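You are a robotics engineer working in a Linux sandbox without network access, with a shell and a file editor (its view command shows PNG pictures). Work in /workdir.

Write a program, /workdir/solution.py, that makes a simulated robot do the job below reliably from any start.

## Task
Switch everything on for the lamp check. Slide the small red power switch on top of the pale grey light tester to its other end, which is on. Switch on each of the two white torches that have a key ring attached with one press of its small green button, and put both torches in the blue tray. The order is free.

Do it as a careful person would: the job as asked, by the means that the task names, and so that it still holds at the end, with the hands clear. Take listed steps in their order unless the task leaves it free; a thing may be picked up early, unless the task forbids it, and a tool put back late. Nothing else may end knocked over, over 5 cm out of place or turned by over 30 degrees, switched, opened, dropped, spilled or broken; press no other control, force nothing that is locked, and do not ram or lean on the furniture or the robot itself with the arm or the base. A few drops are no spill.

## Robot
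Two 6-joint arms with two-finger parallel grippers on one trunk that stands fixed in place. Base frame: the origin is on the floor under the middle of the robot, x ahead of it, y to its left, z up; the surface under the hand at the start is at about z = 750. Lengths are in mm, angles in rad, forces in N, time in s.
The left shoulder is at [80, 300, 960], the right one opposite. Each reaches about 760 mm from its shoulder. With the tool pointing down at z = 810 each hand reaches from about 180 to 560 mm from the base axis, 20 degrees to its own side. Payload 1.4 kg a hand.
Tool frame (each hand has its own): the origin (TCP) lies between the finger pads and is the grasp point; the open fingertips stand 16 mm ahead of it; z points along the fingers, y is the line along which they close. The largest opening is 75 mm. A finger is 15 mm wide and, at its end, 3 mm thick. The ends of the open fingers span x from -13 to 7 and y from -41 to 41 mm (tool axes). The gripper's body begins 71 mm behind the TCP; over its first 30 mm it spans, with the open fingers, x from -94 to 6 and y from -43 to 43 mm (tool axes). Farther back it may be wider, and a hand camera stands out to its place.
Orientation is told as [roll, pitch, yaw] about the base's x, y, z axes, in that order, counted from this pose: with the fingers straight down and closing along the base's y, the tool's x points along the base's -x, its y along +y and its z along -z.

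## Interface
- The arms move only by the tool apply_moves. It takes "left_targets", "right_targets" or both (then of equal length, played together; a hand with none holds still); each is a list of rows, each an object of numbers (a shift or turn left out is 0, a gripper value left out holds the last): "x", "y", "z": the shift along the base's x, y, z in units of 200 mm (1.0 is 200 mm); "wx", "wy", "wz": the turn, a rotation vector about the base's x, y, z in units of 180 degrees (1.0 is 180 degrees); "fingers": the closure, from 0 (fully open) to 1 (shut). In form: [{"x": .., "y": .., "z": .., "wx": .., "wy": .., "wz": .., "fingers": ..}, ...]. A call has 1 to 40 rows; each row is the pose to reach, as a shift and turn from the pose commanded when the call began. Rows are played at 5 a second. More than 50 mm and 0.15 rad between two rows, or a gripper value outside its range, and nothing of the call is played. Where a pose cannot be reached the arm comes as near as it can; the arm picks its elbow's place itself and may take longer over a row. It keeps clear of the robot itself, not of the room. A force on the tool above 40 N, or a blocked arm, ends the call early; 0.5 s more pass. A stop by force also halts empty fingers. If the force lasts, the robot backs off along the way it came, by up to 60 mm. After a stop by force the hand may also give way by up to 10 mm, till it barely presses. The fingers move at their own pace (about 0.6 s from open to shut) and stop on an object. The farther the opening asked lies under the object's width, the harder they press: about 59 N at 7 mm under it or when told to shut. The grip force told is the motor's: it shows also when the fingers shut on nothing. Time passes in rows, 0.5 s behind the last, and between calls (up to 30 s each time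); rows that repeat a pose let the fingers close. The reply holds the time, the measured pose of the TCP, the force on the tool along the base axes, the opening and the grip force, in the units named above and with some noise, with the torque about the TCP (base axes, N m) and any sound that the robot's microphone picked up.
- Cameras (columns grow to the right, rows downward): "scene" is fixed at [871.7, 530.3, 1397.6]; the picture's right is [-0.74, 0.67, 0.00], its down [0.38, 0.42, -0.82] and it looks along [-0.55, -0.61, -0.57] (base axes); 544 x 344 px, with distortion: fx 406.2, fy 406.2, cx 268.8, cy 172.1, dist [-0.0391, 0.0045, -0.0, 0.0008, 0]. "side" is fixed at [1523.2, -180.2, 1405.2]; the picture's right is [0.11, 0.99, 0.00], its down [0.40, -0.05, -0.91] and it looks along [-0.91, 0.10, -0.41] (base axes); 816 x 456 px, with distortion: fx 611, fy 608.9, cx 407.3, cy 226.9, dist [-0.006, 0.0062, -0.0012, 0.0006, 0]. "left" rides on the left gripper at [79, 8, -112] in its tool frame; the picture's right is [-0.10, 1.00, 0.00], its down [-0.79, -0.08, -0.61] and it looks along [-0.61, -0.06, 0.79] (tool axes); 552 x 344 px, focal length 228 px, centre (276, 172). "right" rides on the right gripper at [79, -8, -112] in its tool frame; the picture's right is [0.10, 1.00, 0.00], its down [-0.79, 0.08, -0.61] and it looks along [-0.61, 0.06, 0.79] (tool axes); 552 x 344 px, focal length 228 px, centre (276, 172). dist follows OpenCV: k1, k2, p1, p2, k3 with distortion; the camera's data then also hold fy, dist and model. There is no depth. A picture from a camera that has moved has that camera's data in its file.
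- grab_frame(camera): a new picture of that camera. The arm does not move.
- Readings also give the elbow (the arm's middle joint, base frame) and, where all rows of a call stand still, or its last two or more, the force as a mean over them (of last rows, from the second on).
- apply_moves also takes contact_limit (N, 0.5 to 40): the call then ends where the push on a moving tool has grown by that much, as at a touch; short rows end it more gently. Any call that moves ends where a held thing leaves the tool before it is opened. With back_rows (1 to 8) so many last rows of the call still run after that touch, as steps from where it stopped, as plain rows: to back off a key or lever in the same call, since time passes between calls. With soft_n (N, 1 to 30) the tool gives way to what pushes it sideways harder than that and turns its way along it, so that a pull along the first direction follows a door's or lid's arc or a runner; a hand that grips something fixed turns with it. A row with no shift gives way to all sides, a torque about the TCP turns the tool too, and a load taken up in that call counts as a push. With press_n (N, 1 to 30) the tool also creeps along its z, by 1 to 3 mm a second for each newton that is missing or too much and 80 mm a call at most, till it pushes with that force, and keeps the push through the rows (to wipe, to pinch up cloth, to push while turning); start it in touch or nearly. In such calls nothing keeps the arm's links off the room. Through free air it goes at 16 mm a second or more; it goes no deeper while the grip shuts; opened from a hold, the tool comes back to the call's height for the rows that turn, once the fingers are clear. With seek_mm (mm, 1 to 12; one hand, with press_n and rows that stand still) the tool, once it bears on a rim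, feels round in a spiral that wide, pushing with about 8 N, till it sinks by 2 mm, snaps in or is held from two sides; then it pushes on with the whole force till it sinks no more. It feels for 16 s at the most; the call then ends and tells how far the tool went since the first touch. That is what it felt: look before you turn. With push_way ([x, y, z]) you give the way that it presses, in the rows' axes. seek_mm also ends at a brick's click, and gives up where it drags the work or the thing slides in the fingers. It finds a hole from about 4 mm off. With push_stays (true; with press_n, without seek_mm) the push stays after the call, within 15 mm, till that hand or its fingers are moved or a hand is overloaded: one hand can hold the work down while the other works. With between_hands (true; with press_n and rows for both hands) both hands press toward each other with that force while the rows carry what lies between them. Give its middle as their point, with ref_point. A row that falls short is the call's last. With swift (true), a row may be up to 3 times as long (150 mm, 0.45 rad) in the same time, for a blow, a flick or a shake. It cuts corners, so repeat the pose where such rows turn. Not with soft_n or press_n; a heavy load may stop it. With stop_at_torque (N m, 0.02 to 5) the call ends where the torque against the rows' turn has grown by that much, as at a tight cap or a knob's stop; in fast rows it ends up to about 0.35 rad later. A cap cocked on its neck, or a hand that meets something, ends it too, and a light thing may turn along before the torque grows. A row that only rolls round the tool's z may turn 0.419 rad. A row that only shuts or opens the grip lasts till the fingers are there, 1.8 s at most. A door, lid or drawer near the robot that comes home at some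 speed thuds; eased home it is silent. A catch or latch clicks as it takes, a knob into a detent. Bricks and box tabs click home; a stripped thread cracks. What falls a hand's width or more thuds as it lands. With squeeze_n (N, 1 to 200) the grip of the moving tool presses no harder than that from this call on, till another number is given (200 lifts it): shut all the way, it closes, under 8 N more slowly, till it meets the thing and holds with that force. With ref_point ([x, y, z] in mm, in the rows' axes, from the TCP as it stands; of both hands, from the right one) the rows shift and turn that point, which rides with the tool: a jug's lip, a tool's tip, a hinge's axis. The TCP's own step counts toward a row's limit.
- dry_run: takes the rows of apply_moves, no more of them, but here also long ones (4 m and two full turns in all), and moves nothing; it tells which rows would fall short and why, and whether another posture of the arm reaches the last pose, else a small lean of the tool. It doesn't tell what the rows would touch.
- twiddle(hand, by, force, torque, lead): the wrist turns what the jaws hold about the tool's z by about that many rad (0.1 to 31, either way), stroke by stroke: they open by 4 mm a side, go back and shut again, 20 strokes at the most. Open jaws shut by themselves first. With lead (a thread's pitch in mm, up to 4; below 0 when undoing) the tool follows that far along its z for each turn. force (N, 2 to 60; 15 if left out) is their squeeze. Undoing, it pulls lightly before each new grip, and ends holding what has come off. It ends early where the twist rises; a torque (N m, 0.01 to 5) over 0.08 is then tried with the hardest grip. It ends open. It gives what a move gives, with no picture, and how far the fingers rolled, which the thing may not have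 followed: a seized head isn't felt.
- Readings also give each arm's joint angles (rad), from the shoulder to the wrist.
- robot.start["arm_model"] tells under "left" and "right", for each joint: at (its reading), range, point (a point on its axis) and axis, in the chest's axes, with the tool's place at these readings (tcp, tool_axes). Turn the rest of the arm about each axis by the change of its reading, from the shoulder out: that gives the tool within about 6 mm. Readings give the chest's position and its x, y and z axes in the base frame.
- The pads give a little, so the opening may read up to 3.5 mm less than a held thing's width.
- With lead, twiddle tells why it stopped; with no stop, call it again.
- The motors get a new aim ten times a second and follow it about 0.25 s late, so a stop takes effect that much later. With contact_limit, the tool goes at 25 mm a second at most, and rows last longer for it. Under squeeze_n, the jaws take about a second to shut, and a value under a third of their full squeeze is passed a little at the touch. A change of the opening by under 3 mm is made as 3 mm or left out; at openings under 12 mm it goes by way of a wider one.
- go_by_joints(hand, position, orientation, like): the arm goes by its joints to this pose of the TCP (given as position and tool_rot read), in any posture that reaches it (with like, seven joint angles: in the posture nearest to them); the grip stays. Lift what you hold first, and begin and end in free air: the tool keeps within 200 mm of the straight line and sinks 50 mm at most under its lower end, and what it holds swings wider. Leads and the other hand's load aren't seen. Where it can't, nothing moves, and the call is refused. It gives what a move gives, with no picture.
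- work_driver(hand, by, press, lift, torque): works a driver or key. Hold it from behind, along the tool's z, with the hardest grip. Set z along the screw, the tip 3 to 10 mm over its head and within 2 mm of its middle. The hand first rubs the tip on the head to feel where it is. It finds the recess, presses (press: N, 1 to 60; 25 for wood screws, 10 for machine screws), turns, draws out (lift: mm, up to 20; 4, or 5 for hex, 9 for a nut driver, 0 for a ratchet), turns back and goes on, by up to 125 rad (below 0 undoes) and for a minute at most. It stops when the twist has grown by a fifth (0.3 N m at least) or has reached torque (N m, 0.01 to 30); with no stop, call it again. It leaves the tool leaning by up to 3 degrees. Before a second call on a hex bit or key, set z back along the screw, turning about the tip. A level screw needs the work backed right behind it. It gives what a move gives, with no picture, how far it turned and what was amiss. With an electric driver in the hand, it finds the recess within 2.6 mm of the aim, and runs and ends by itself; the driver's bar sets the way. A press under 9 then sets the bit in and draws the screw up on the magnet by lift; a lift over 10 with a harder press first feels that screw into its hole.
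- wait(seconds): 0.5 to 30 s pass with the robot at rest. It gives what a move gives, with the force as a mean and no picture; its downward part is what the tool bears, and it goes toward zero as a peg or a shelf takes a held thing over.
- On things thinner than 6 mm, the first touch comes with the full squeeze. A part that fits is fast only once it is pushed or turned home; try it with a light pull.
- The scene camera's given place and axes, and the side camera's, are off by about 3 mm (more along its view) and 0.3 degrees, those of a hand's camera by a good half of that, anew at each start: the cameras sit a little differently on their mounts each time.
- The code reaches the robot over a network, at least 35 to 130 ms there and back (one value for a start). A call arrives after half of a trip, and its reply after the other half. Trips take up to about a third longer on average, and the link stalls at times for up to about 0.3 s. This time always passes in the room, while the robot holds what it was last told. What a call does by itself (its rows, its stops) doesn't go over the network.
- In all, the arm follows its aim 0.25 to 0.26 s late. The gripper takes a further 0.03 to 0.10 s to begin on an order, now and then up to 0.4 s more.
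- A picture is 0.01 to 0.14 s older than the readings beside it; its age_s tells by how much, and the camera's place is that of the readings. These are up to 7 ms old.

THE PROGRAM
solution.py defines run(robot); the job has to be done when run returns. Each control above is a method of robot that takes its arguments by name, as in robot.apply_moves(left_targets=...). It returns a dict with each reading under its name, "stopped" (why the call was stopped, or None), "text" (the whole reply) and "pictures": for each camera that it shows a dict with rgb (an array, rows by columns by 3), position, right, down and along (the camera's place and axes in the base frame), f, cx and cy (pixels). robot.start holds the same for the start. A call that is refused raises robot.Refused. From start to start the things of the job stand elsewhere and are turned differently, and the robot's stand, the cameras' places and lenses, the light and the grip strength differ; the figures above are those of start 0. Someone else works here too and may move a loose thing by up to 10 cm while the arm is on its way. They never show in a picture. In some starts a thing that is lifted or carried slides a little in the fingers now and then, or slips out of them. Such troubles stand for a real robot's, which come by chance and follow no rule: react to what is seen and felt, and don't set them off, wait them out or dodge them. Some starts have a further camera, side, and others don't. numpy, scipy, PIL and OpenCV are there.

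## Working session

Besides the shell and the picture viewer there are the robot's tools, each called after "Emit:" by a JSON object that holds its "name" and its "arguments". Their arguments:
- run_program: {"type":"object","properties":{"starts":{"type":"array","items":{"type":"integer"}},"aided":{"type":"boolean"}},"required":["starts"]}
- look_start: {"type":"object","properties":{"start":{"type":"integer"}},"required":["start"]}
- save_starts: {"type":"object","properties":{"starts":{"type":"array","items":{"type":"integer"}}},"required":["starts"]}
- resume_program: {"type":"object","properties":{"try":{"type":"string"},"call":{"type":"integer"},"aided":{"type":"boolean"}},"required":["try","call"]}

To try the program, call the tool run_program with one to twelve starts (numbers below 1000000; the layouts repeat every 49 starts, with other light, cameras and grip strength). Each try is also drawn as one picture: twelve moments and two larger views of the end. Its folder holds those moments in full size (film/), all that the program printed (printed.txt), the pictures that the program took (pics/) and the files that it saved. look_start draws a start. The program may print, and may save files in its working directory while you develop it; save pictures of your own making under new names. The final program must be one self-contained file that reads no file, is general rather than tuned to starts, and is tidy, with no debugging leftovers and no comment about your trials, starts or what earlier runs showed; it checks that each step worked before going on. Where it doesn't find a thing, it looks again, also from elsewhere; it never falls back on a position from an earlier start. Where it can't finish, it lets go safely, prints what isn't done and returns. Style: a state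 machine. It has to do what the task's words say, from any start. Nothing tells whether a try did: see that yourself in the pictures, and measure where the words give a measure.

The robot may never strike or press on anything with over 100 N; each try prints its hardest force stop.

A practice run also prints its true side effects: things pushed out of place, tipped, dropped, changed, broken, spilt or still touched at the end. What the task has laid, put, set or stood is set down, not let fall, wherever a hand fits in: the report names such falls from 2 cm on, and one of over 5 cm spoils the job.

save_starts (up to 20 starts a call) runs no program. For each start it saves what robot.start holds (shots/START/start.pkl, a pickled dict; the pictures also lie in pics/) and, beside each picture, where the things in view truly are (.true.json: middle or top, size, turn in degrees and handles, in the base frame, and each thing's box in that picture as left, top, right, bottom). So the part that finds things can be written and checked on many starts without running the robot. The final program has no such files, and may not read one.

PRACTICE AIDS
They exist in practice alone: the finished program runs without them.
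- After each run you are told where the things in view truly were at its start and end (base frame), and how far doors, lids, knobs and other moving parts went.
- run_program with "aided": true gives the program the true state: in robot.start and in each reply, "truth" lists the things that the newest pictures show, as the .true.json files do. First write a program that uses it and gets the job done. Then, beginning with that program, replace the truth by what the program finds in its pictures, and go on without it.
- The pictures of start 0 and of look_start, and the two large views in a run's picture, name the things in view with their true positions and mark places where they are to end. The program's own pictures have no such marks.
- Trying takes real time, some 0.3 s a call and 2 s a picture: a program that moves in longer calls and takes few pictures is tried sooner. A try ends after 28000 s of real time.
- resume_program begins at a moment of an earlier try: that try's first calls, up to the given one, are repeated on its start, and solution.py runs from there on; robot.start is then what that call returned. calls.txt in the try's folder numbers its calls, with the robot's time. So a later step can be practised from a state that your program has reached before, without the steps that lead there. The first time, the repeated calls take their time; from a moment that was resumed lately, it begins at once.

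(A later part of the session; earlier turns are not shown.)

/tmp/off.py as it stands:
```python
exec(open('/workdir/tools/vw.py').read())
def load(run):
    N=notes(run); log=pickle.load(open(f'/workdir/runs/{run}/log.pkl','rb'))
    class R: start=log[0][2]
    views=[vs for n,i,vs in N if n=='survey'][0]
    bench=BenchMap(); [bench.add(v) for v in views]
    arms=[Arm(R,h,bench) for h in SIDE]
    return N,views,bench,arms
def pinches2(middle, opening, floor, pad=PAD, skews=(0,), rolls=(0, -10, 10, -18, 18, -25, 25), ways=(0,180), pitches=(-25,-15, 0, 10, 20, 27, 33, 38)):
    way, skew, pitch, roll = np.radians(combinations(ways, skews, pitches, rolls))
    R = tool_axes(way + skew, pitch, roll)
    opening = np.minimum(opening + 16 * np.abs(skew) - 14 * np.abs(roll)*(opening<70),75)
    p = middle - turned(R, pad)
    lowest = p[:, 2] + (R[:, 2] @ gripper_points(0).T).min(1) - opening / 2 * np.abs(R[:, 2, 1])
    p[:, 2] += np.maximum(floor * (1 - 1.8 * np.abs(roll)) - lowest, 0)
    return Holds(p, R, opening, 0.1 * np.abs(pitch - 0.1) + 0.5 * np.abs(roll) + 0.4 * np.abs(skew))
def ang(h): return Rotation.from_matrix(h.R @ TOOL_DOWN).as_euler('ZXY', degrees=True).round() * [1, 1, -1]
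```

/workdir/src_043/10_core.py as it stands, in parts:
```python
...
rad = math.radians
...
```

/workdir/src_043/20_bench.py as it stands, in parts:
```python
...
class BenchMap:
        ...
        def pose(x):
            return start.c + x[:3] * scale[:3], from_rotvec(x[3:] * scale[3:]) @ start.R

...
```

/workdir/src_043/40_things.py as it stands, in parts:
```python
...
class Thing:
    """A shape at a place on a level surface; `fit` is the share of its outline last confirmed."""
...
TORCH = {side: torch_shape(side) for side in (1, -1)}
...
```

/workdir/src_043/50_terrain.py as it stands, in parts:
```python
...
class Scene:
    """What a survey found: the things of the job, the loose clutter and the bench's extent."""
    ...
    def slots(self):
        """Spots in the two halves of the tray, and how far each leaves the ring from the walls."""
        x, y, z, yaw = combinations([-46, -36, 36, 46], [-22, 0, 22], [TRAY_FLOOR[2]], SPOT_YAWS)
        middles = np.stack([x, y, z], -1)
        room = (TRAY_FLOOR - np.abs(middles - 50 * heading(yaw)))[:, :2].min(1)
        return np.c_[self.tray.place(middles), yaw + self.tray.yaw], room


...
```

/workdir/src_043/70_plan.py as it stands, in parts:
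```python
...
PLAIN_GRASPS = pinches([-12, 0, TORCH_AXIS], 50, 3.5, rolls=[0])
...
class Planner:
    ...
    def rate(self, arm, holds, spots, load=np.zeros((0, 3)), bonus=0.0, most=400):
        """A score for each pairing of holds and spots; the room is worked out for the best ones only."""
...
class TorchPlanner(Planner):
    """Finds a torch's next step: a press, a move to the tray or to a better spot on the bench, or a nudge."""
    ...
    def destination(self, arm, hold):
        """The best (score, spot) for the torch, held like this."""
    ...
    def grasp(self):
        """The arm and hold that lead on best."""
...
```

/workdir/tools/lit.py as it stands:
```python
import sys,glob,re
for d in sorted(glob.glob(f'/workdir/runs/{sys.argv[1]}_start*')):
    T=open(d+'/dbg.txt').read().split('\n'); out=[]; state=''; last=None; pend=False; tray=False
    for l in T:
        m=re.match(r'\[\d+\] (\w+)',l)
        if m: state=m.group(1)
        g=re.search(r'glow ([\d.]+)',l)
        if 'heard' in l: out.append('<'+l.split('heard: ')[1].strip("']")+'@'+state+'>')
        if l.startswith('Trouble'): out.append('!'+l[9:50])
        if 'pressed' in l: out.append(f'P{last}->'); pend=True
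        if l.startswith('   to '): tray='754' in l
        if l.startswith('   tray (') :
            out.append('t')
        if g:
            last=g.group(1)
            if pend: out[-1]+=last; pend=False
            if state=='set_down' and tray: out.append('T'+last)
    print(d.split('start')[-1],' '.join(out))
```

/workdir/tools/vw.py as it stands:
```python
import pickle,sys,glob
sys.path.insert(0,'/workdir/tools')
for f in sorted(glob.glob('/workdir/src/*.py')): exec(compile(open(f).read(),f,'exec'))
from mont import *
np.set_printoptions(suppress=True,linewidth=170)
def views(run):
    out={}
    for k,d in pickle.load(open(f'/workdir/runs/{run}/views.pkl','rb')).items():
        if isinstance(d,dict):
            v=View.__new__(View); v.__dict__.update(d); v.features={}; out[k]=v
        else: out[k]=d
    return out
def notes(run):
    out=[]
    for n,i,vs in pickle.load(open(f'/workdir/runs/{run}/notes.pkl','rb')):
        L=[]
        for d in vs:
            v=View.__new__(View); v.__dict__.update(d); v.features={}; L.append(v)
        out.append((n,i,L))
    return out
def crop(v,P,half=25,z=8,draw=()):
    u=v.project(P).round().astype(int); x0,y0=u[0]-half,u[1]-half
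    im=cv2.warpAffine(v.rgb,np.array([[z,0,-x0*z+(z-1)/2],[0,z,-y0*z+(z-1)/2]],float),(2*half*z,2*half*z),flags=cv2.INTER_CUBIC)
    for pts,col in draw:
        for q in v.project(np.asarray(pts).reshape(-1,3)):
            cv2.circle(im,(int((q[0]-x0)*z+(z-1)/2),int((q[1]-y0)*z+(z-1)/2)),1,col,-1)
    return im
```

Emit:
{"name": "run_program", "arguments": {"starts": [268,249,257,272,246,264,255,260,271,270,250,48]}}

```text
start 268: the program ran to its end; ended at 2108 s after 1898 calls; force stops 0; side effects: none; picture: runs/044_start268/film.png
truly, at the start (base frame, mm): tester power slider middle [497.0, 221.0, 817.0], slid to 0.0 (shut 0.0, open 10.0); torch middle [363.0, 41.0, 762.0], turned -111.0 degrees; blue parts tray middle [297.0, -144.0, 770.0], turned 116.0 degrees; torch middle [553.0, 147.0, 763.0], turned 158.0 degrees; light tester middle [440.0, 250.0, 781.0], turned -90.0 degrees; press ram middle [640.0, 470.0, 910.0], slid to -0.0 (shut 0.0, open 52.0); mating upper half middle [620.0, 137.0, 757.0], turned 42.0 degrees; press lever middle [589.0, 512.0, 1002.0], turned to -0.0 degrees (shut 0.0, open 100.0); hair tie middle [717.0, -362.0, 811.0], turned 90.0 degrees; lower shell middle [635.0, 99.0, 757.0], turned 71.0 degrees; tuck box lid middle [720.0, -370.0, 804.0], turned to -0.0 degrees (shut 0.0, open 150.0); index card middle [560.0, -570.0, 751.0], turned 90.0 degrees; tuck box middle [717.0, -370.0, 777.0], turned 90.0 degrees; mating upper half middle [699.0, 135.0, 755.0], turned 161.0 degrees; mating upper half middle [680.0, 93.0, 757.0], turned -166.0 degrees; light module middle [634.0, 39.0, 757.0], turned -131.0 degrees
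truly, at the end (base frame, mm): tester power slider middle [507.0, 221.0, 817.0], slid to 10.0 (shut 0.0, open 10.0); torch button middle [329.0, -145.0, 767.0], slid to -0.0 (shut 0.0, open 1.0); torch middle [333.0, -133.0, 766.0], turned -51.0 degrees; blue parts tray middle [298.0, -143.0, 770.0], turned 116.0 degrees; torch button middle [488.0, 109.0, 764.0], slid to -0.0 (shut 0.0, open 1.0); torch middle [498.0, 103.0, 762.0], turned 90.0 degrees; mating upper half middle [620.0, 137.0, 757.0], turned 42.0 degrees; light tester middle [440.0, 250.0, 781.0], turned -90.0 degrees; lower shell middle [635.0, 99.0, 757.0], turned 71.0 degrees; light module middle [634.0, 39.0, 757.0], turned -131.0 degrees; light module middle [631.0, -20.0, 755.0], turned -96.0 degrees; mating upper half middle [680.0, 93.0, 757.0], turned -166.0 degrees; light module middle [666.0, 23.0, 757.0], turned -106.0 degrees; mating upper half middle [691.0, 63.0, 759.0], turned 112.0 degrees; light module middle [673.0, -5.0, 757.0], turned 59.0 degrees; mating upper half middle [699.0, 135.0, 755.0], turned 161.0 degrees
truly, parts that move: tester power slider slides from 0 (shut) to 10 (open) mm: 0 at the start, 0 to 10 on the way, 10 at the end; press ram slides from 0 (shut) to 52 (open) mm: -0 at the start, -0 to -0 on the way, -0 at the end; press lever turns from 0 (shut) to 100 (open) degrees: -0 at the start, -0 to -0 on the way, -0 at the end; tuck box lid turns from 0 (shut) to 150 (open) degrees: -0 at the start, -0 to -0 on the way, -0 at the end; screwdriver direction slider slides from 0 (shut) to 7 (open) mm: 0 at the start, 0 to 0 on the way, 0 at the end; torch button slides from 0 (shut) to 1 (open) mm: -0 at the start, -0 to -0 on the way, -0 at the end
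Not done: 1 of the torches not in the tray

start 249: the program ran to its end; ended at 283 s after 205 calls; force stops 0; side effects: none; picture: runs/044_start249/film.png
truly, at the start (base frame, mm): tester power slider middle [497.0, 221.0, 817.0], slid to 0.0 (shut 0.0, open 10.0); torch middle [412.0, 174.0, 762.0], turned -19.0 degrees; blue parts tray middle [329.0, -147.0, 770.0], turned 106.0 degrees; torch middle [540.0, 93.0, 762.0], turned 13.0 degrees; light tester middle [440.0, 250.0, 781.0], turned -90.0 degrees; press ram middle [640.0, 470.0, 910.0], slid to -0.0 (shut 0.0, open 52.0); mating upper half middle [620.0, 138.0, 757.0], turned 41.0 degrees; press lever middle [589.0, 512.0, 1002.0], turned to -0.0 degrees (shut 0.0, open 100.0); hair tie middle [717.0, -362.0, 811.0], turned 90.0 degrees; lower shell middle [635.0, 99.0, 757.0], turned 71.0 degrees; tuck box lid middle [720.0, -370.0, 804.0], turned to -0.0 degrees (shut 0.0, open 150.0); index card middle [560.0, -570.0, 751.0], turned 90.0 degrees; tuck box middle [717.0, -370.0, 777.0], turned 90.0 degrees; mating upper half middle [699.0, 135.0, 755.0], turned 161.0 degrees; mating upper half middle [680.0, 93.0, 757.0], turned -166.0 degrees; light module middle [634.0, 39.0, 757.0], turned -131.0 degrees
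truly, at the end (base frame, mm): tester power slider middle [507.0, 221.0, 817.0], slid to 10.0 (shut 0.0, open 10.0); torch middle [299.0, -160.0, 766.0], turned -75.0 degrees; blue parts tray middle [329.0, -147.0, 770.0], turned 106.0 degrees; torch button middle [354.0, -149.0, 768.0], slid to -0.0 (shut 0.0, open 1.0); torch middle [362.0, -140.0, 767.0], turned -73.0 degrees; light tester middle [440.0, 250.0, 781.0], turned -90.0 degrees; press ram middle [640.0, 470.0, 910.0], slid to -0.0 (shut 0.0, open 52.0); mating upper half middle [620.0, 138.0, 757.0], turned 41.0 degrees; press lever middle [589.0, 512.0, 1002.0], turned to -0.0 degrees (shut 0.0, open 100.0); hair tie middle [717.0, -362.0, 811.0], turned 90.0 degrees; lower shell middle [635.0, 99.0, 757.0], turned 71.0 degrees; tuck box lid middle [720.0, -370.0, 804.0], turned to -0.0 degrees (shut 0.0, open 150.0); index card middle [560.0, -570.0, 751.0], turned 90.0 degrees; tuck box middle [717.0, -370.0, 777.0], turned 90.0 degrees; mating upper half middle [699.0, 135.0, 755.0], turned 161.0 degrees; mating upper half middle [680.0, 93.0, 757.0], turned -166.0 degrees
truly, parts that move: tester power slider slides from 0 (shut) to 10 (open) mm: 0 at the start, 0 to 10 on the way, 10 at the end; press ram slides from 0 (shut) to 52 (open) mm: -0 at the start, -0 to -0 on the way, -0 at the end; press lever turns from 0 (shut) to 100 (open) degrees: -0 at the start, -0 to -0 on the way, -0 at the end; tuck box lid turns from 0 (shut) to 150 (open) degrees: -0 at the start, -0 to -0 on the way, -0 at the end; screwdriver direction slider slides from 0 (shut) to 7 (open) mm: 0 at the start, 0 to 0 on the way, 0 at the end; torch button slides from 0 (shut) to 1 (open) mm: -0 at the start, -0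 to -0 on the way, -0 at the end
Done.

start 257: the program ran to its end; ended at 300 s after 216 calls; force stops 0; side effects: none; picture: runs/044_start257/film.png
truly, at the start (base frame, mm): tester power slider middle [497.0, 221.0, 817.0], slid to 0.0 (shut 0.0, open 10.0); torch middle [337.0, 24.0, 762.0], turned 61.0 degrees; blue parts tray middle [438.0, -306.0, 770.0], turned -146.0 degrees; torch middle [473.0, -108.0, 762.0], turned -172.0 degrees; light tester middle [440.0, 250.0, 781.0], turned -90.0 degrees; press ram middle [640.0, 470.0, 910.0], slid to -0.0 (shut 0.0, open 52.0); mating upper half middle [620.0, 138.0, 757.0], turned 41.0 degrees; press lever middle [589.0, 512.0, 1002.0], turned to -0.0 degrees (shut 0.0, open 100.0); hair tie middle [717.0, -362.0, 811.0], turned 90.0 degrees; lower shell middle [635.0, 99.0, 757.0], turned 71.0 degrees; tuck box lid middle [720.0, -370.0, 804.0], turned to -0.0 degrees (shut 0.0, open 150.0); index card middle [560.0, -570.0, 751.0], turned 90.0 degrees; tuck box middle [717.0, -370.0, 777.0], turned 90.0 degrees; mating upper half middle [699.0, 135.0, 755.0], turned 161.0 degrees; mating upper half middle [680.0, 93.0, 757.0], turned -166.0 degrees; light module middle [634.0, 39.0, 757.0], turned -131.0 degrees
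truly, at the end (base frame, mm): tester power slider middle [507.0, 221.0, 817.0], slid to 10.0 (shut 0.0, open 10.0); torch middle [457.0, -336.0, 767.0], turned -86.0 degrees; blue parts tray middle [438.0, -306.0, 770.0], turned -146.0 degrees; torch middle [401.0, -287.0, 766.0], turned 154.0 degrees; light tester middle [440.0, 250.0, 781.0], turned -90.0 degrees; press ram middle [640.0, 470.0, 910.0], slid to -0.0 (shut 0.0, open 52.0); mating upper half middle [620.0, 138.0, 757.0], turned 41.0 degrees; press lever middle [589.0, 512.0, 1002.0], turned to -0.0 degrees (shut 0.0, open 100.0); hair tie middle [717.0, -362.0, 811.0], turned 90.0 degrees; lower shell middle [635.0, 99.0, 757.0], turned 71.0 degrees; tuck box lid middle [720.0, -370.0, 804.0], turned to -0.0 degrees (shut 0.0, open 150.0); index card middle [560.0, -570.0, 751.0], turned 90.0 degrees; tuck box middle [717.0, -370.0, 777.0], turned 90.0 degrees; mating upper half middle [699.0, 135.0, 755.0], turned 161.0 degrees; mating upper half middle [680.0, 93.0, 757.0], turned -166.0 degrees; light module middle [634.0, 39.0, 757.0], turned -131.0 degrees
truly, parts that move: tester power slider slides from 0 (shut) to 10 (open) mm: 0 at the start, 0 to 10 on the way, 10 at the end; press ram slides from 0 (shut) to 52 (open) mm: -0 at the start, -0 to -0 on the way, -0 at the end; press lever turns from 0 (shut) to 100 (open) degrees: -0 at the start, -0 to -0 on the way, -0 at the end; tuck box lid turns from 0 (shut) to 150 (open) degrees: -0 at the start, -0 to -0 on the way, -0 at the end; screwdriver direction slider slides from 0 (shut) to 7 (open) mm: 0 at the start, 0 to 0 on the way, 0 at the end; torch button slides from 0 (shut) to 1 (open) mm: -0 at the start, -0 to -0 on the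 way, -0 at the end
Done.

start 272: the program ran to its end; ended at 301 s after 209 calls; force stops 0; side effects: none; picture: runs/044_start272/film.png
truly, at the start (base frame, mm): tester power slider middle [372.0, 260.0, 817.0], slid to 0.0 (shut 0.0, open 10.0); torch middle [337.0, 80.0, 762.0], turned -146.0 degrees; blue parts tray middle [588.0, -218.0, 770.0], turned -68.0 degrees; torch middle [433.0, 201.0, 762.0], turned 59.0 degrees; light tester middle [311.0, 240.0, 781.0], turned -45.0 degrees; mating upper half middle [518.0, 288.0, 757.0], turned 86.0 degrees; lower shell middle [556.0, 271.0, 757.0], turned 116.0 degrees; mating upper half middle [576.0, 342.0, 755.0], turned -154.0 degrees; mating upper half middle [592.0, 299.0, 757.0], turned -121.0 degrees; mating upper half middle [606.0, 363.0, 775.0], turned 164.0 degrees; light module middle [598.0, 228.0, 757.0], turned -86.0 degrees; screwdriver direction slider middle [529.0, 485.0, 787.0], slid to 0.0 (shut 0.0, open 7.0); cordless screwdriver middle [539.0, 478.0, 770.0], turned -102.0 degrees; mating upper half middle [621.0, 286.0, 759.0], turned 157.0 degrees; press ram middle [297.0, 537.0, 910.0], slid to -0.0 (shut 0.0, open 52.0); screwdriver run key middle [555.0, 479.0, 787.0], slid to -0.0 (shut 0.0, open 2.0)
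truly, at the end (base frame, mm): tester power slider middle [379.0, 267.0, 817.0], slid to 10.0 (shut 0.0, open 10.0); torch middle [556.0, -233.0, 766.0], turned -143.0 degrees; blue parts tray middle [588.0, -218.0, 770.0], turned -69.0 degrees; torch middle [614.0, -182.0, 767.0], turned 21.0 degrees; light tester middle [311.0, 240.0, 781.0], turned -45.0 degrees; mating upper half middle [518.0, 288.0, 757.0], turned 86.0 degrees; lower shell middle [556.0, 271.0, 757.0], turned 116.0 degrees; mating upper half middle [576.0, 342.0, 755.0], turned -154.0 degrees; mating upper half middle [592.0, 299.0, 757.0], turned -121.0 degrees; mating upper half middle [606.0, 363.0, 775.0], turned 164.0 degrees; light module middle [598.0, 228.0, 757.0], turned -86.0 degrees; cordless screwdriver middle [539.0, 478.0, 770.0], turned -102.0 degrees; mating upper half middle [621.0, 286.0, 759.0], turned 157.0 degrees; screw basket middle [538.0, 478.0, 770.0], turned 135.0 degrees; press ram middle [297.0, 537.0, 910.0], slid to -0.0 (shut 0.0, open 52.0); mating upper half middle [632.0, 320.0, 773.0], turned 166.0 degrees
truly, parts that move: tester power slider slides from 0 (shut) to 10 (open) mm: 0 at the start, 0 to 10 on the way, 10 at the end; screwdriver direction slider slides from 0 (shut) to 7 (open) mm: 0 at the start, 0 to 0 on the way, 0 at the end; press ram slides from 0 (shut) to 52 (open) mm: -0 at the start, -0 to -0 on the way, -0 at the end; screwdriver run key slides from 0 (shut) to 2 (open) mm: -0 at the start, -0 to -0 on the way, -0 at the end; torch button slides from 0 (shut) to 1 (open) mm: -0 at the start, -0 to -0 on the way, -0 at the end
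Done.

start 246: the program ran to its end; ended at 319 s after 216 calls; force stops 0; side effects: none; picture: runs/044_start246/film.png
truly, at the start (base frame, mm): tester power slider middle [497.0, 271.0, 817.0], slid to 0.0 (shut 0.0, open 10.0); torch middle [374.0, 215.0, 762.0], turned 58.0 degrees; blue parts tray middle [361.0, -96.0, 770.0], turned -120.0 degrees; torch middle [508.0, -9.0, 762.0], turned 126.0 degrees; light tester middle [440.0, 300.0, 781.0], turned -90.0 degrees; mating upper half middle [620.0, 188.0, 757.0], turned 41.0 degrees; index card middle [560.0, -520.0, 751.0], turned 90.0 degrees; lower shell middle [635.0, 149.0, 757.0], turned 71.0 degrees; hair tie middle [717.0, -312.0, 811.0], turned 90.0 degrees; press ram middle [640.0, 520.0, 910.0], slid to -0.0 (shut 0.0, open 52.0); tuck box lid middle [720.0, -320.0, 804.0], turned to -0.0 degrees (shut 0.0, open 150.0); tuck box middle [717.0, -320.0, 777.0], turned 90.0 degrees; light module middle [634.0, 89.0, 757.0], turned -131.0 degrees; microfibre cloth middle [348.0, -613.0, 753.0], its own corners [[456.0, -715.0, 753.0], [451.0, -511.0, 753.0], [245.0, -515.0, 753.0], [250.0, -719.0, 754.0]], 100% lying open; press lever middle [589.0, 562.0, 1002.0], turned to -0.0 degrees (shut 0.0, open 100.0); mating upper half middle [680.0, 143.0, 757.0], turned -166.0 degrees
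truly, at the end (base frame, mm): tester power slider middle [507.0, 271.0, 817.0], slid to 10.0 (shut 0.0, open 10.0); torch middle [329.0, -76.0, 766.0], turned -135.0 degrees; blue parts tray middle [361.0, -96.0, 770.0], turned -120.0 degrees; torch middle [390.0, -117.0, 766.0], turned -90.0 degrees; light tester middle [440.0, 300.0, 781.0], turned -90.0 degrees; mating upper half middle [620.0, 188.0, 757.0], turned 41.0 degrees; lower shell middle [635.0, 149.0, 757.0], turned 71.0 degrees; index card middle [560.0, -520.0, 751.0], turned 90.0 degrees; hair tie middle [717.0, -312.0, 811.0], turned 90.0 degrees; press ram middle [640.0, 520.0, 910.0], slid to -0.0 (shut 0.0, open 52.0); tuck box lid middle [720.0, -320.0, 804.0], turned to -0.0 degrees (shut 0.0, open 150.0); light module middle [634.0, 89.0, 757.0], turned -131.0 degrees; tuck box middle [717.0, -320.0, 777.0], turned 90.0 degrees; mating upper half middle [680.0, 143.0, 757.0], turned -166.0 degrees; mating upper half middle [699.0, 185.0, 755.0], turned 161.0 degrees; press lever middle [589.0, 562.0, 1002.0], turned to -0.0 degrees (shut 0.0, open 100.0)
truly, parts that move: tester power slider slides from 0 (shut) to 10 (open) mm: 0 at the start, 0 to 10 on the way, 10 at the end; press ram slides from 0 (shut) to 52 (open) mm: -0 at the start, -0 to -0 on the way, -0 at the end; tuck box lid turns from 0 (shut) to 150 (open) degrees: -0 at the start, -0 to -0 on the way, -0 at the end; press lever turns from 0 (shut) to 100 (open) degrees: -0 at the start, -0 to -0 on the way, -0 at the end; torch button slides from 0 (shut) to 1 (open) mm: -0 at the start, -0 to -0 on the way, -0 at the end
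Done.

start 264: the program ran to its end; ended at 355 s after 250 calls; force stops 0; side effects: none; picture: runs/044_start264/film.png
truly, at the start (base frame, mm): tester power slider middle [547.0, 171.0, 817.0], slid to 0.0 (shut 0.0, open 10.0); torch middle [360.0, -31.0, 762.0], turned 99.0 degrees; blue parts tray middle [454.0, -297.0, 770.0], turned 120.0 degrees; torch middle [596.0, -88.0, 762.0], turned 29.0 degrees; light tester middle [490.0, 200.0, 781.0], turned -90.0 degrees; press lever middle [639.0, 462.0, 1002.0], turned to -0.0 degrees (shut 0.0, open 100.0); press ram middle [690.0, 420.0, 910.0], slid to -0.0 (shut 0.0, open 52.0); screw jar middle [560.0, 610.0, 780.0], turned 90.0 degrees; mating upper half middle [670.0, 88.0, 757.0], turned 41.0 degrees; torch middle [640.0, 570.0, 762.0], turned 159.0 degrees; light module middle [681.0, -70.0, 755.0], turned -96.0 degrees; hair tie middle [767.0, -412.0, 811.0], turned 90.0 degrees; steel parts dish middle [400.0, 670.0, 767.0], turned 90.0 degrees; light module middle [720.0, -109.0, 755.0], turned -80.0 degrees; tuck box lid middle [770.0, -420.0, 804.0], turned to -0.0 degrees (shut 0.0, open 150.0); tuck box middle [767.0, -420.0, 777.0], turned 90.0 degrees
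truly, at the end (base frame, mm): tester power slider middle [557.0, 171.0, 817.0], slid to 9.9 (shut 0.0, open 10.0); torch middle [423.0, -313.0, 766.0], turned -90.0 degrees; blue parts tray middle [454.0, -297.0, 770.0], turned 120.0 degrees; torch middle [485.0, -278.0, 766.0], turned 31.0 degrees; light tester middle [490.0, 200.0, 781.0], turned -90.0 degrees; press lever middle [639.0, 462.0, 1002.0], turned to -0.0 degrees (shut 0.0, open 100.0); press ram middle [690.0, 420.0, 910.0], slid to -0.0 (shut 0.0, open 52.0); mating upper half middle [670.0, 88.0, 757.0], turned 41.0 degrees; steel parts dish middle [400.0, 670.0, 767.0], turned 90.0 degrees; hair tie middle [767.0, -412.0, 811.0], turned 90.0 degrees; light module middle [681.0, -70.0, 755.0], turned -96.0 degrees; light module middle [720.0, -109.0, 755.0], turned -80.0 degrees; tuck box lid middle [770.0, -420.0, 804.0], turned to -0.0 degrees (shut 0.0, open 150.0); lower shell middle [685.0, 49.0, 757.0], turned 71.0 degrees; tuck box middle [767.0, -420.0, 777.0], turned 90.0 degrees; index card middle [610.0, -620.0, 751.0], turned 90.0 degrees
truly, parts that move: tester power slider slides from 0 (shut) to 10 (open) mm: 0 at the start, 0 to 10 on the way, 9.9 at the end; press lever turns from 0 (shut) to 100 (open) degrees: -0 at the start, -0 to -0 on the way, -0 at the end; press ram slides from 0 (shut) to 52 (open) mm: -0 at the start, -0 to -0 on the way, -0 at the end; tuck box lid turns from 0 (shut) to 150 (open) degrees: -0 at the start, -0 to -0 on the way, -0 at the end; torch button slides from 0 (shut) to 1 (open) mm: -0 at the start, -0 to -0 on the way, -0 at the end
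Done.

start 255: the program ran to its end; ended at 333 s after 239 calls; force stops 0; side effects: none; picture: runs/044_start255/film.png
truly, at the start (base frame, mm): tester power slider middle [547.0, 171.0, 817.0], slid to 0.0 (shut 0.0, open 10.0); torch middle [368.0, -116.0, 762.0], turned 165.0 degrees; blue parts tray middle [373.0, -343.0, 770.0], turned 83.0 degrees; torch middle [595.0, -58.0, 762.0], turned 166.0 degrees; light tester middle [490.0, 200.0, 781.0], turned -90.0 degrees; press lever middle [639.0, 462.0, 1002.0], turned to -0.0 degrees (shut 0.0, open 100.0); press ram middle [690.0, 420.0, 910.0], slid to -0.0 (shut 0.0, open 52.0); screw jar middle [560.0, 610.0, 780.0], turned 90.0 degrees; mating upper half middle [670.0, 88.0, 757.0], turned 41.0 degrees; torch middle [640.0, 570.0, 762.0], turned 159.0 degrees; hair tie middle [767.0, -412.0, 811.0], turned 90.0 degrees; steel parts dish middle [400.0, 670.0, 767.0], turned 90.0 degrees; light module middle [681.0, -70.0, 755.0], turned -96.0 degrees; light module middle [720.0, -109.0, 755.0], turned -80.0 degrees; tuck box lid middle [770.0, -420.0, 804.0], turned to -0.0 degrees (shut 0.0, open 150.0); tuck box middle [767.0, -420.0, 777.0], turned 90.0 degrees
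truly, at the end (base frame, mm): tester power slider middle [557.0, 171.0, 817.0], slid to 10.0 (shut 0.0, open 10.0); torch middle [408.0, -346.0, 767.0], turned -99.0 degrees; blue parts tray middle [373.0, -343.0, 770.0], turned 83.0 degrees; torch middle [335.0, -338.0, 766.0], turned -114.0 degrees; light tester middle [490.0, 200.0, 781.0], turned -90.0 degrees; press lever middle [639.0, 462.0, 1002.0], turned to -0.0 degrees (shut 0.0, open 100.0); press ram middle [690.0, 420.0, 910.0], slid to -0.0 (shut 0.0, open 52.0); screw jar middle [560.0, 610.0, 780.0], turned 90.0 degrees; mating upper half middle [670.0, 88.0, 757.0], turned 41.0 degrees; torch middle [640.0, 570.0, 762.0], turned 159.0 degrees; hair tie middle [767.0, -412.0, 811.0], turned 90.0 degrees; steel parts dish middle [400.0, 670.0, 767.0], turned 90.0 degrees; light module middle [681.0, -70.0, 755.0], turned -96.0 degrees; tuck box lid middle [770.0, -420.0, 804.0], turned to -0.0 degrees (shut 0.0, open 150.0); lower shell middle [685.0, 49.0, 757.0], turned 71.0 degrees; light module middle [720.0, -109.0, 755.0], turned -80.0 degrees
truly, parts that move: tester power slider slides from 0 (shut) to 10 (open) mm: 0 at the start, 0 to 10 on the way, 10 at the end; press lever turns from 0 (shut) to 100 (open) degrees: -0 at the start, -0 to -0 on the way, -0 at the end; press ram slides from 0 (shut) to 52 (open) mm: -0 at the start, -0 to -0 on the way, -0 at the end; tuck box lid turns from 0 (shut) to 150 (open) degrees: -0 at the start, -0 to -0 on the way, -0 at the end; torch button slides from 0 (shut) to 1 (open) mm: -0 at the start, -0 to 0.8 on the way, -0 at the end
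Done.

start 260: the program ran to its end; ended at 291 s after 209 calls; force stops 0; side effects: none; picture: runs/044_start260/film.png
truly, at the start (base frame, mm): tester power slider middle [497.0, 221.0, 817.0], slid to 0.0 (shut 0.0, open 10.0); torch middle [466.0, 132.0, 762.0], turned -50.0 degrees; blue parts tray middle [368.0, -315.0, 770.0], turned -1.0 degrees; torch middle [459.0, -54.0, 762.0], turned 23.0 degrees; light tester middle [440.0, 250.0, 781.0], turned -90.0 degrees; press ram middle [640.0, 470.0, 910.0], slid to -0.0 (shut 0.0, open 52.0); mating upper half middle [620.0, 138.0, 757.0], turned 41.0 degrees; press lever middle [589.0, 512.0, 1002.0], turned to -0.0 degrees (shut 0.0, open 100.0); hair tie middle [717.0, -362.0, 811.0], turned 90.0 degrees; lower shell middle [635.0, 99.0, 757.0], turned 71.0 degrees; tuck box lid middle [720.0, -370.0, 804.0], turned to -0.0 degrees (shut 0.0, open 150.0); index card middle [560.0, -570.0, 751.0], turned 90.0 degrees; tuck box middle [717.0, -370.0, 777.0], turned 90.0 degrees; mating upper half middle [699.0, 135.0, 755.0], turned 161.0 degrees; mating upper half middle [680.0, 93.0, 757.0], turned -166.0 degrees; light module middle [634.0, 39.0, 757.0], turned -131.0 degrees
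truly, at the end (base frame, mm): tester power slider middle [507.0, 221.0, 817.0], slid to 10.0 (shut 0.0, open 10.0); torch middle [368.0, -350.0, 766.0], turned -91.0 degrees; blue parts tray middle [368.0, -315.0, 770.0], turned -1.0 degrees; torch middle [367.0, -280.0, 766.0], turned 30.0 degrees; light tester middle [440.0, 250.0, 781.0], turned -90.0 degrees; press ram middle [640.0, 470.0, 910.0], slid to -0.0 (shut 0.0, open 52.0); mating upper half middle [620.0, 138.0, 757.0], turned 41.0 degrees; press lever middle [589.0, 512.0, 1002.0], turned to -0.0 degrees (shut 0.0, open 100.0); hair tie middle [717.0, -362.0, 811.0], turned 90.0 degrees; lower shell middle [635.0, 99.0, 757.0], turned 71.0 degrees; tuck box lid middle [720.0, -370.0, 804.0], turned to -0.0 degrees (shut 0.0, open 150.0); index card middle [560.0, -570.0, 751.0], turned 90.0 degrees; tuck box middle [717.0, -370.0, 777.0], turned 90.0 degrees; mating upper half middle [699.0, 135.0, 755.0], turned 161.0 degrees; mating upper half middle [680.0, 93.0, 757.0], turned -166.0 degrees; light module middle [634.0, 39.0, 757.0], turned -131.0 degrees
truly, parts that move: tester power slider slides from 0 (shut) to 10 (open) mm: 0 at the start, 0 to 10 on the way, 10 at the end; press ram slides from 0 (shut) to 52 (open) mm: -0 at the start, -0 to -0 on the way, -0 at the end; press lever turns from 0 (shut) to 100 (open) degrees: -0 at the start, -0 to -0 on the way, -0 at the end; tuck box lid turns from 0 (shut) to 150 (open) degrees: -0 at the start, -0 to -0 on the way, -0 at the end; torch button slides from 0 (shut) to 1 (open) mm: -0 at the start, -0 to -0 on the way, -0 at the end
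Done.

start 271: the program ran to its end; ended at 267 s after 191 calls; force stops 0; side effects: none; picture: runs/044_start271/film.png
truly, at the start (base frame, mm): tester power slider middle [547.0, 271.0, 817.0], slid to 0.0 (shut 0.0, open 10.0); torch button middle [377.0, 19.0, 764.0], slid to -0.0 (shut 0.0, open 1.0); torch middle [372.0, 8.0, 762.0], turned 123.0 degrees; blue parts tray middle [505.0, -190.0, 770.0], turned -7.0 degrees; torch middle [507.0, 48.0, 762.0], turned 58.0 degrees; light tester middle [490.0, 300.0, 781.0], turned -90.0 degrees; mating upper half middle [670.0, 188.0, 757.0], turned 41.0 degrees; index card middle [610.0, -520.0, 751.0], turned 90.0 degrees; microfibre cloth middle [398.0, -613.0, 753.0], its own corners [[506.0, -715.0, 753.0], [501.0, -511.0, 753.0], [295.0, -515.0, 753.0], [300.0, -719.0, 754.0]], 100% lying open; lower shell middle [685.0, 149.0, 757.0], turned 71.0 degrees; press ram middle [690.0, 520.0, 910.0], slid to -0.0 (shut 0.0, open 52.0); press lever middle [639.0, 562.0, 1002.0], turned to -0.0 degrees (shut 0.0, open 100.0); hair tie middle [767.0, -312.0, 811.0], turned 90.0 degrees; light module middle [684.0, 89.0, 757.0], turned -131.0 degrees; tuck box lid middle [770.0, -320.0, 804.0], turned to -0.0 degrees (shut 0.0, open 150.0); mating upper half middle [730.0, 143.0, 757.0], turned -166.0 degrees
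truly, at the end (base frame, mm): tester power slider middle [557.0, 271.0, 817.0], slid to 10.0 (shut 0.0, open 10.0); torch middle [511.0, -156.0, 766.0], turned 38.0 degrees; blue parts tray middle [505.0, -190.0, 770.0], turned -7.0 degrees; torch middle [500.0, -228.0, 767.0], turned -7.0 degrees; light tester middle [490.0, 300.0, 781.0], turned -90.0 degrees; mating upper half middle [670.0, 188.0, 757.0], turned 41.0 degrees; index card middle [610.0, -520.0, 751.0], turned 90.0 degrees; microfibre cloth middle [398.0, -613.0, 753.0], its own corners [[506.0, -715.0, 753.0], [501.0, -511.0, 753.0], [295.0, -515.0, 753.0], [300.0, -719.0, 754.0]], 100% lying open; lower shell middle [685.0, 149.0, 757.0], turned 71.0 degrees; press ram middle [690.0, 520.0, 910.0], slid to -0.0 (shut 0.0, open 52.0); light module middle [684.0, 89.0, 757.0], turned -131.0 degrees; press lever middle [639.0, 562.0, 1002.0], turned to -0.0 degrees (shut 0.0, open 100.0); tuck box lid middle [770.0, -320.0, 804.0], turned to -0.0 degrees (shut 0.0, open 150.0); mating upper half middle [730.0, 143.0, 757.0], turned -166.0 degrees; tuck box middle [767.0, -320.0, 777.0], turned 90.0 degrees; mating upper half middle [749.0, 185.0, 755.0], turned 161.0 degrees
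truly, parts that move: tester power slider slides from 0 (shut) to 10 (open) mm: 0 at the start, 0 to 10 on the way, 10 at the end; torch button slides from 0 (shut) to 1 (open) mm: -0 at the start, -0 to -0 on the way, -0 at the end; press ram slides from 0 (shut) to 52 (open) mm: -0 at the start, -0 to -0 on the way, -0 at the end; press lever turns from 0 (shut) to 100 (open) degrees: -0 at the start, -0 to -0 on the way, -0 at the end; tuck box lid turns from 0 (shut) to 150 (open) degrees: -0 at the start, -0 to -0 on the way, -0 at the end; screwdriver direction slider slides from 0 (shut) to 7 (open) mm: 0 at the start, 0 to 0 on the way, 0 at the end
Done.

start 270: the program ran to its end; ended at 331 s after 220 calls; force stops 0; side effects: none; picture: runs/044_start270/film.png
truly, at the start (base frame, mm): tester power slider middle [547.0, 271.0, 817.0], slid to 0.0 (shut 0.0, open 10.0); torch middle [374.0, 94.0, 762.0], turned -87.0 degrees; blue parts tray middle [450.0, -214.0, 770.0], turned 8.0 degrees; torch middle [572.0, -16.0, 762.0], turned 93.0 degrees; light tester middle [490.0, 300.0, 781.0], turned -90.0 degrees; mating upper half middle [670.0, 188.0, 757.0], turned 41.0 degrees; index card middle [610.0, -520.0, 751.0], turned 90.0 degrees; microfibre cloth middle [398.0, -613.0, 753.0], its own corners [[506.0, -715.0, 753.0], [501.0, -511.0, 753.0], [295.0, -515.0, 753.0], [300.0, -719.0, 754.0]], 100% lying open; lower shell middle [685.0, 149.0, 757.0], turned 71.0 degrees; press ram middle [690.0, 520.0, 910.0], slid to -0.0 (shut 0.0, open 52.0); hair tie middle [767.0, -312.0, 811.0], turned 90.0 degrees; light module middle [684.0, 89.0, 757.0], turned -131.0 degrees; press lever middle [639.0, 562.0, 1002.0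], turned to -0.0 degrees (shut 0.0, open 100.0); tuck box lid middle [770.0, -320.0, 804.0], turned to -0.0 degrees (shut 0.0, open 150.0); mating upper half middle [730.0, 143.0, 757.0], turned -166.0 degrees; tuck box middle [767.0, -320.0, 777.0], turned 90.0 degrees
truly, at the end (base frame, mm): tester power slider middle [557.0, 271.0, 817.0], slid to 10.0 (shut 0.0, open 10.0); torch middle [445.0, -177.0, 766.0], turned 112.0 degrees; blue parts tray middle [450.0, -214.0, 770.0], turned 8.0 degrees; torch middle [433.0, -255.0, 767.0], turned -82.0 degrees; light tester middle [490.0, 300.0, 781.0], turned -90.0 degrees; mating upper half middle [670.0, 188.0, 757.0], turned 41.0 degrees; index card middle [610.0, -520.0, 751.0], turned 90.0 degrees; microfibre cloth middle [398.0, -613.0, 753.0], its own corners [[506.0, -715.0, 753.0], [501.0, -511.0, 753.0], [295.0, -515.0, 753.0], [300.0, -719.0, 754.0]], 100% lying open; lower shell middle [685.0, 149.0, 757.0], turned 71.0 degrees; press ram middle [690.0, 520.0, 910.0], slid to -0.0 (shut 0.0, open 52.0); hair tie middle [767.0, -312.0, 811.0], turned 90.0 degrees; light module middle [684.0, 89.0, 757.0], turned -131.0 degrees; press lever middle [639.0, 562.0, 1002.0], turned to -0.0 degrees (shut 0.0, open 100.0); tuck box lid middle [770.0, -320.0, 804.0], turned to -0.0 degrees (shut 0.0, open 150.0); tuck box middle [767.0, -320.0, 777.0], turned 90.0 degrees; mating upper half middle [730.0, 143.0, 757.0], turned -166.0 degrees
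truly, parts that move: tester power slider slides from 0 (shut) to 10 (open) mm: 0 at the start, 0 to 10 on the way, 10 at the end; press ram slides from 0 (shut) to 52 (open) mm: -0 at the start, -0 to -0 on the way, -0 at the end; press lever turns from 0 (shut) to 100 (open) degrees: -0 at the start, -0 to -0 on the way, -0 at the end; tuck box lid turns from 0 (shut) to 150 (open) degrees: -0 at the start, -0 to -0 on the way, -0 at the end; screwdriver direction slider slides from 0 (shut) to 7 (open) mm: 0 at the start, 0 to 0 on the way, 0 at the end; torch button slides from 0 (shut) to 1 (open) mm: -0 at the start, -0 to -0 on the way, -0 at the end
Done.

start 250: the program ran to its end; ended at 395 s after 278 calls; force stops 0; side effects: none; picture: runs/044_start250/film.png
truly, at the start (base frame, mm): tester power slider middle [547.0, 171.0, 817.0], slid to 0.0 (shut 0.0, open 10.0); torch middle [376.0, -88.0, 762.0], turned 140.0 degrees; blue parts tray middle [456.0, -327.0, 770.0], turned 23.0 degrees; torch middle [541.0, 25.0, 762.0], turned 167.0 degrees; light tester middle [490.0, 200.0, 781.0], turned -90.0 degrees; press lever middle [639.0, 462.0, 1002.0], turned to -0.0 degrees (shut 0.0, open 100.0); press ram middle [690.0, 420.0, 910.0], slid to -0.0 (shut 0.0, open 52.0); screw jar middle [560.0, 610.0, 780.0], turned 90.0 degrees; mating upper half middle [670.0, 88.0, 757.0], turned 41.0 degrees; torch middle [640.0, 570.0, 762.0], turned 159.0 degrees; light module middle [681.0, -70.0, 755.0], turned -96.0 degrees; hair tie middle [767.0, -412.0, 811.0], turned 90.0 degrees; steel parts dish middle [400.0, 670.0, 767.0], turned 90.0 degrees; light module middle [720.0, -109.0, 755.0], turned -80.0 degrees;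 tuck box lid middle [770.0, -420.0, 804.0], turned to -0.0 degrees (shut 0.0, open 150.0); lower shell middle [685.0, 49.0, 757.0], turned 71.0 degrees
truly, at the end (base frame, mm): tester power slider middle [557.0, 171.0, 817.0], slid to 10.0 (shut 0.0, open 10.0); torch middle [469.0, -360.0, 767.0], turned -82.0 degrees; blue parts tray middle [456.0, -327.0, 770.0], turned 23.0 degrees; torch middle [467.0, -285.0, 766.0], turned 112.0 degrees; light tester middle [490.0, 200.0, 781.0], turned -90.0 degrees; press lever middle [639.0, 462.0, 1002.0], turned to -0.0 degrees (shut 0.0, open 100.0); press ram middle [690.0, 420.0, 910.0], slid to -0.0 (shut 0.0, open 52.0); mating upper half middle [670.0, 88.0, 757.0], turned 41.0 degrees; torch middle [640.0, 570.0, 762.0], turned 159.0 degrees; hair tie middle [767.0, -412.0, 811.0], turned 90.0 degrees; light module middle [681.0, -70.0, 755.0], turned -96.0 degrees; steel parts dish middle [400.0, 670.0, 767.0], turned 90.0 degrees; light module middle [720.0, -109.0, 755.0], turned -80.0 degrees; lower shell middle [685.0, 49.0, 757.0], turned 71.0 degrees; tuck box lid middle [770.0, -420.0, 804.0], turned to -0.0 degrees (shut 0.0, open 150.0); tuck box middle [767.0, -420.0, 777.0], turned 90.0 degrees
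truly, parts that move: tester power slider slides from 0 (shut) to 10 (open) mm: 0 at the start, 0 to 10 on the way, 10 at the end; press lever turns from 0 (shut) to 100 (open) degrees: -0 at the start, -0 to -0 on the way, -0 at the end; press ram slides from 0 (shut) to 52 (open) mm: -0 at the start, -0 to -0 on the way, -0 at the end; tuck box lid turns from 0 (shut) to 150 (open) degrees: -0 at the start, -0 to -0 on the way, -0 at the end; torch button slides from 0 (shut) to 1 (open) mm: -0 at the start, -0 to -0 on the way, -0 at the end
Done.

start 48: the program ran to its end; ended at 309 s after 216 calls; force stops 0; side effects: none; picture: runs/044_start48/film.png
truly, at the start (base frame, mm): tester power slider middle [547.0, 271.0, 817.0], slid to 0.0 (shut 0.0, open 10.0); torch middle [398.0, 8.0, 762.0], turned -135.0 degrees; blue parts tray middle [343.0, -177.0, 770.0], turned 76.0 degrees; torch middle [551.0, 169.0, 762.0], turned 144.0 degrees; light tester middle [490.0, 300.0, 781.0], turned -90.0 degrees; mating upper half middle [670.0, 188.0, 757.0], turned 41.0 degrees; index card middle [610.0, -520.0, 751.0], turned 90.0 degrees; microfibre cloth middle [398.0, -613.0, 753.0], its own corners [[506.0, -715.0, 753.0], [501.0, -511.0, 753.0], [295.0, -515.0, 753.0], [300.0, -719.0, 754.0]], 100% lying open; lower shell middle [685.0, 149.0, 757.0], turned 71.0 degrees; press ram middle [690.0, 520.0, 910.0], slid to -0.0 (shut 0.0, open 52.0); hair tie middle [767.0, -312.0, 811.0], turned 90.0 degrees; press lever middle [639.0, 562.0, 1002.0], turned to -0.0 degrees (shut 0.0, open 100.0); tuck box lid middle [770.0, -320.0, 804.0], turned to -0.0 degrees (shut 0.0, open 150.0); light module middle [684.0, 89.0, 757.0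], turned -131.0 degrees; tuck box middle [767.0, -320.0, 777.0], turned 90.0 degrees; mating upper half middle [730.0, 143.0, 757.0], turned -166.0 degrees
truly, at the end (base frame, mm): tester power slider middle [557.0, 271.0, 817.0], slid to 10.0 (shut 0.0, open 10.0); torch middle [309.0, -167.0, 767.0], turned 121.0 degrees; blue parts tray middle [343.0, -177.0, 770.0], turned 76.0 degrees; torch middle [371.0, -207.0, 766.0], turned -149.0 degrees; light tester middle [490.0, 300.0, 781.0], turned -90.0 degrees; mating upper half middle [670.0, 188.0, 757.0], turned 41.0 degrees; index card middle [610.0, -520.0, 751.0], turned 90.0 degrees; microfibre cloth middle [398.0, -613.0, 753.0], its own corners [[506.0, -715.0, 753.0], [501.0, -511.0, 753.0], [295.0, -515.0, 753.0], [300.0, -719.0, 754.0]], 100% lying open; lower shell middle [685.0, 149.0, 757.0], turned 71.0 degrees; press ram middle [690.0, 520.0, 910.0], slid to -0.0 (shut 0.0, open 52.0); hair tie middle [767.0, -312.0, 811.0], turned 90.0 degrees; press lever middle [639.0, 562.0, 1002.0], turned to -0.0 degrees (shut 0.0, open 100.0); tuck box lid middle [770.0, -320.0, 804.0], turned to -0.0 degrees (shut 0.0, open 150.0); light module middle [684.0, 89.0, 757.0], turned -131.0 degrees; tuck box middle [767.0, -320.0, 777.0], turned 90.0 degrees; mating upper half middle [730.0, 143.0, 757.0], turned -166.0 degrees
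truly, parts that move: tester power slider slides from 0 (shut) to 10 (open) mm: 0 at the start, 0 to 10 on the way, 10 at the end; press ram slides from 0 (shut) to 52 (open) mm: -0 at the start, -0 to -0 on the way, -0 at the end; press lever turns from 0 (shut) to 100 (open) degrees: -0 at the start, -0 to -0 on the way, -0 at the end; tuck box lid turns from 0 (shut) to 150 (open) degrees: -0 at the start, -0 to -0 on the way, -0 at the end; screwdriver direction slider slides from 0 (shut) to 7 (open) mm: 0 at the start, 0 to 0 on the way, 0 at the end; torch button slides from 0 (shut) to 1 (open) mm: -0 at the start, -0 to -0 on the way, -0 at the end
Done.
```

```bash
cd /workdir; grep -E "^\[|plan|  to |Trouble|pressed|tray \(" runs/044_start268/dbg.txt | grep -vE "choose|set_down|carry|\] pick" | head -60 | cut -c1-150; python tools/lit.py 044 | cut -c1-200
```

```text
[0] survey
[33] slide
   plan press left [ 8.  0. -0.] ease 0.3
[88] press
   pressed 28.8 8.1
   plan pick left [-0.  0. 10.] ease 0.3
   to [ 329.3 -129.1  754. ] -49 0.95
   tray (array([ 295.7, -144.2,  750. ]), -154.6, 0.76, array([0.93, 0.58])) [ 319. -111.  866.] True 91
   plan pick left [180.   0.  20.] ease 0.3
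   plan pick left [180.   0.  20.] ease 0.3
   to [475. 100. 750.] 75 0.23
   plan press left [-8.  0. -0.] ease 0.3
[203] press
   pressed 29.4 7.0
   plan pick left [180.   0.  10.] ease 0.3
   to [500. 100. 750.] 90 0.28
   plan pick left [180.   0.  10.] ease 0.3
   to [500. 100. 750.] 90 0.29
   plan pick left [180.   0.  10.] ease 0.3
   to [500. 100. 750.] 90 0.29
   plan pick left [180.   0.  10.] ease 0.3
   to [500. 100. 750.] 90 0.29
   plan pick left [180.   0.  10.] ease 0.3
   to [500. 100. 750.] 90 0.29
   plan pick left [180.   0.  10.] ease 0.3
   to [500. 100. 750.] 90 0.29
   plan pick left [180.   0.  10.] ease 0.3
   to [500. 100. 750.] 90 0.29
   plan pick left [180.   0.  10.] ease 0.3
   to [500. 100. 750.] 90 0.29
   plan pick left [180.   0.  10.] ease 0.3
   to [500. 100. 750.] 90 0.29
   plan pick left [180.   0.  10.] ease 0.3
   to [500. 100. 750.] 90 0.29
   plan pick left [180.   0.  10.] ease 0.3
   to [500. 100. 750.] 90 0.29
   plan pick left [180.   0.  10.] ease 0.3
   to [500. 100. 750.] 90 0.29
   plan pick left [180.   0.  10.] ease 0.3
   to [500. 100. 750.] 90 0.29
   plan pick left [180.   0.  10.] ease 0.3
   to [500. 100. 750.] 90 0.29
   plan pick left [180.   0.  10.] ease 0.3
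   to [500. 100. 750.] 90 0.29
   plan pick left [180.   0.  10.] ease 0.3
   to [500. 100. 750.] 90 0.29
   plan pick left [180.   0.  10.] ease 0.3
   to [500. 100. 750.] 90 0.29
   plan pick left [180.   0.  10.] ease 0.3
   to [500. 100. 750.] 90 0.29
   plan pick left [180.   0.  10.] ease 0.3
   to [500. 100. 750.] 90 0.29
   plan pick left [180.   0.  10.] ease 0.3
   to [500. 100. 750.] 90 0.29
   plan pick left [180.   0.  10.] ease 0.3
   to [500. 100. 750.] 90 0.29
   plan pick left [180.   0.  10.] ease 0.3
   to [500. 100. 750.] 90 0.29
   plan pick left [180.   0.  10.] ease 0.3
   to [500. 100. 750.] 90 0.29
246 <click@press> P0.97->2.07 t T1.46 <click@press> P1.53->2.81 t T1.15
249 <click@press> P1.57->2.77 t T2.74 <click@press> P0.95->1.9 t T1.6
250 <click@press> P1.5->2.95 t T1.99 P1.46->1.46 <click@press> P1.48->2.8 t T1.37
255 <click@press> P1.51->2.81 t T2.04 <click@press> P1.33->2.94 t T1.17
257 <click@press> P1.3->3.14 t T1.7 <click@press> P1.23->2.9 t T1.15
260 P1.19->2.31 t T2.16 <click@press> P1.16->2.81 t T1.5
264 P1.36->1.38 <click@press> P1.35->2.65 t T1.69 <click@press> P1.46->2.86 t T2.32
268 <click@press> P1.45->2.74 t T2.75 <click@press> P1.09->2.44
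270 <click@press> P1.48->2.77 t T1.12 <click@press> P1.31->2.91 t T1.51
271 <click@press> P1.44->2.67 t T2.55 <click@press> P1.36->2.76 t T1.22
272 <click@press> P1.39->2.62 t T1.22 <click@press> P1.16->2.58 t T1.92
48 <click@press> P1.55->2.79 t T1.12 <click@press> P1.45->2.74 t T1.08
```

```bash
cd /workdir; cat > /tmp/l268.py <<'E'
exec(open('/tmp/off.py').read())
N,views,bench,arms=load('044_start268')
S=Scene(views,bench)
S.torches[0].pose=Thing(TORCH[1],[333,-133,754],rad(-51)); S.torches[0].lit=True
t=S.torches[1]; t.pose=Thing(TORCH[1],[498,103,750],rad(90)); t.lit=True
P=TorchPlanner(S,arms,[],t)
for arm in arms:
    for hold in PLAIN_GRASPS:
        load_=(t.pose.shape.coarse[::2, ::2].reshape(-1, 3) - hold.p) @ hold.R
        a=P.rate(arm,hold,P.slots,most=100); b=P.rate(arm,hold,P.slots,load_,most=120)
        print(arm.hand,ang(hold),a.max().round(2),P.slots[a.argmax()].round(1),b.max().round(2))
g=P.grasp(); print(g[0].hand,ang(g[1]),P.destination(*g))
E
python /tmp/l268.py | grep -v cand
```

```text
left [ -0.   0. -15.] 0.0 [ 254.9 -140.6  754.     6.7] 0.0
left [-0.  0. -0.] -0.12 [ 319.7 -109.3  754.     4.9] -9.0
left [-0.  0. 10.] 0.13 [ 319.7 -109.3  754.     4.9] -0.03
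left [-0.  0. 20.] 0.2 [ 319.7 -109.3  754.     5.2] 0.0
left [-0.  0. 27.] 0.1 [ 347.8 -144.6  754.     5.4] 0.03
left [-0.  0. 33.] 0.1 [ 264.4 -160.4  754.     3.9] 0.1
left [-0.  0. 38.] 0.15 [ 264.4 -160.4  754.     3.9] 0.15
left [180.   0. -15.] -0.0 [ 245.9 -145.   754.     3.6] -0.0
left [180.   0.  -0.] -9.0 [ 328.7 -105.   754.     3.6] -9.0
left [180.   0.  10.] 0.13 [ 319.7 -109.3  754.     8.3] -0.03
left [180.   0.  20.] 0.12 [ 347.8 -144.6  754.     8.3] -9.0
left [180.   0.  27.] 0.1 [ 347.8 -144.6  754.     8.3] -9.0
left [180.   0.  33.] 0.09 [ 347.8 -144.6  754.     8.3] -9.0
left [180.   0.  38.] 0.08 [ 347.8 -144.6  754.     8.3] -9.0
right [ -0.   0. -15.] 0.25 [ 264.4 -160.4  754.     7. ] 0.25
right [-0.  0. -0.] 0.13 [ 347.8 -144.6  754.     8.3] 0.11
right [-0.  0. 10.] 0.13 [ 347.8 -144.6  754.     5.4] 0.06
right [-0.  0. 20.] 0.12 [ 347.8 -144.6  754.     5.4] -0.0
right [-0.  0. 27.] 0.1 [ 347.8 -144.6  754.     5.4] -0.06
right [-0.  0. 33.] 0.09 [ 347.8 -144.6  754.     5.4] -0.03
right [-0.  0. 38.] 0.03 [ 347.8 -144.6  754.     5.4] -0.08
right [180.   0. -15.] 0.26 [ 255.4 -164.8  754.     3.6] 0.18
right [180.   0.  -0.] 0.24 [ 274.  -180.2  754.     4.4] 0.21
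right [180.   0.  10.] 0.21 [ 274.  -180.2  754.     4.4] 0.16
right [180.   0.  20.] 0.2 [ 319.7 -109.3  754.     5.2] 0.08
right [180.   0.  27.] 0.1 [ 319.7 -109.3  754.     4.6] 0.03
right [180.   0.  33.] 0.09 [ 328.7 -105.   754.     4.4] 0.01
right [180.   0.  38.] 0.08 [ 319.7 -109.3  754.     4.9] 0.02
left [180.   0.  10.] (np.float64(0.6166116515365955), array([ 254.86580636, -140.61024412,  754.        ,    8.30357946]))
```

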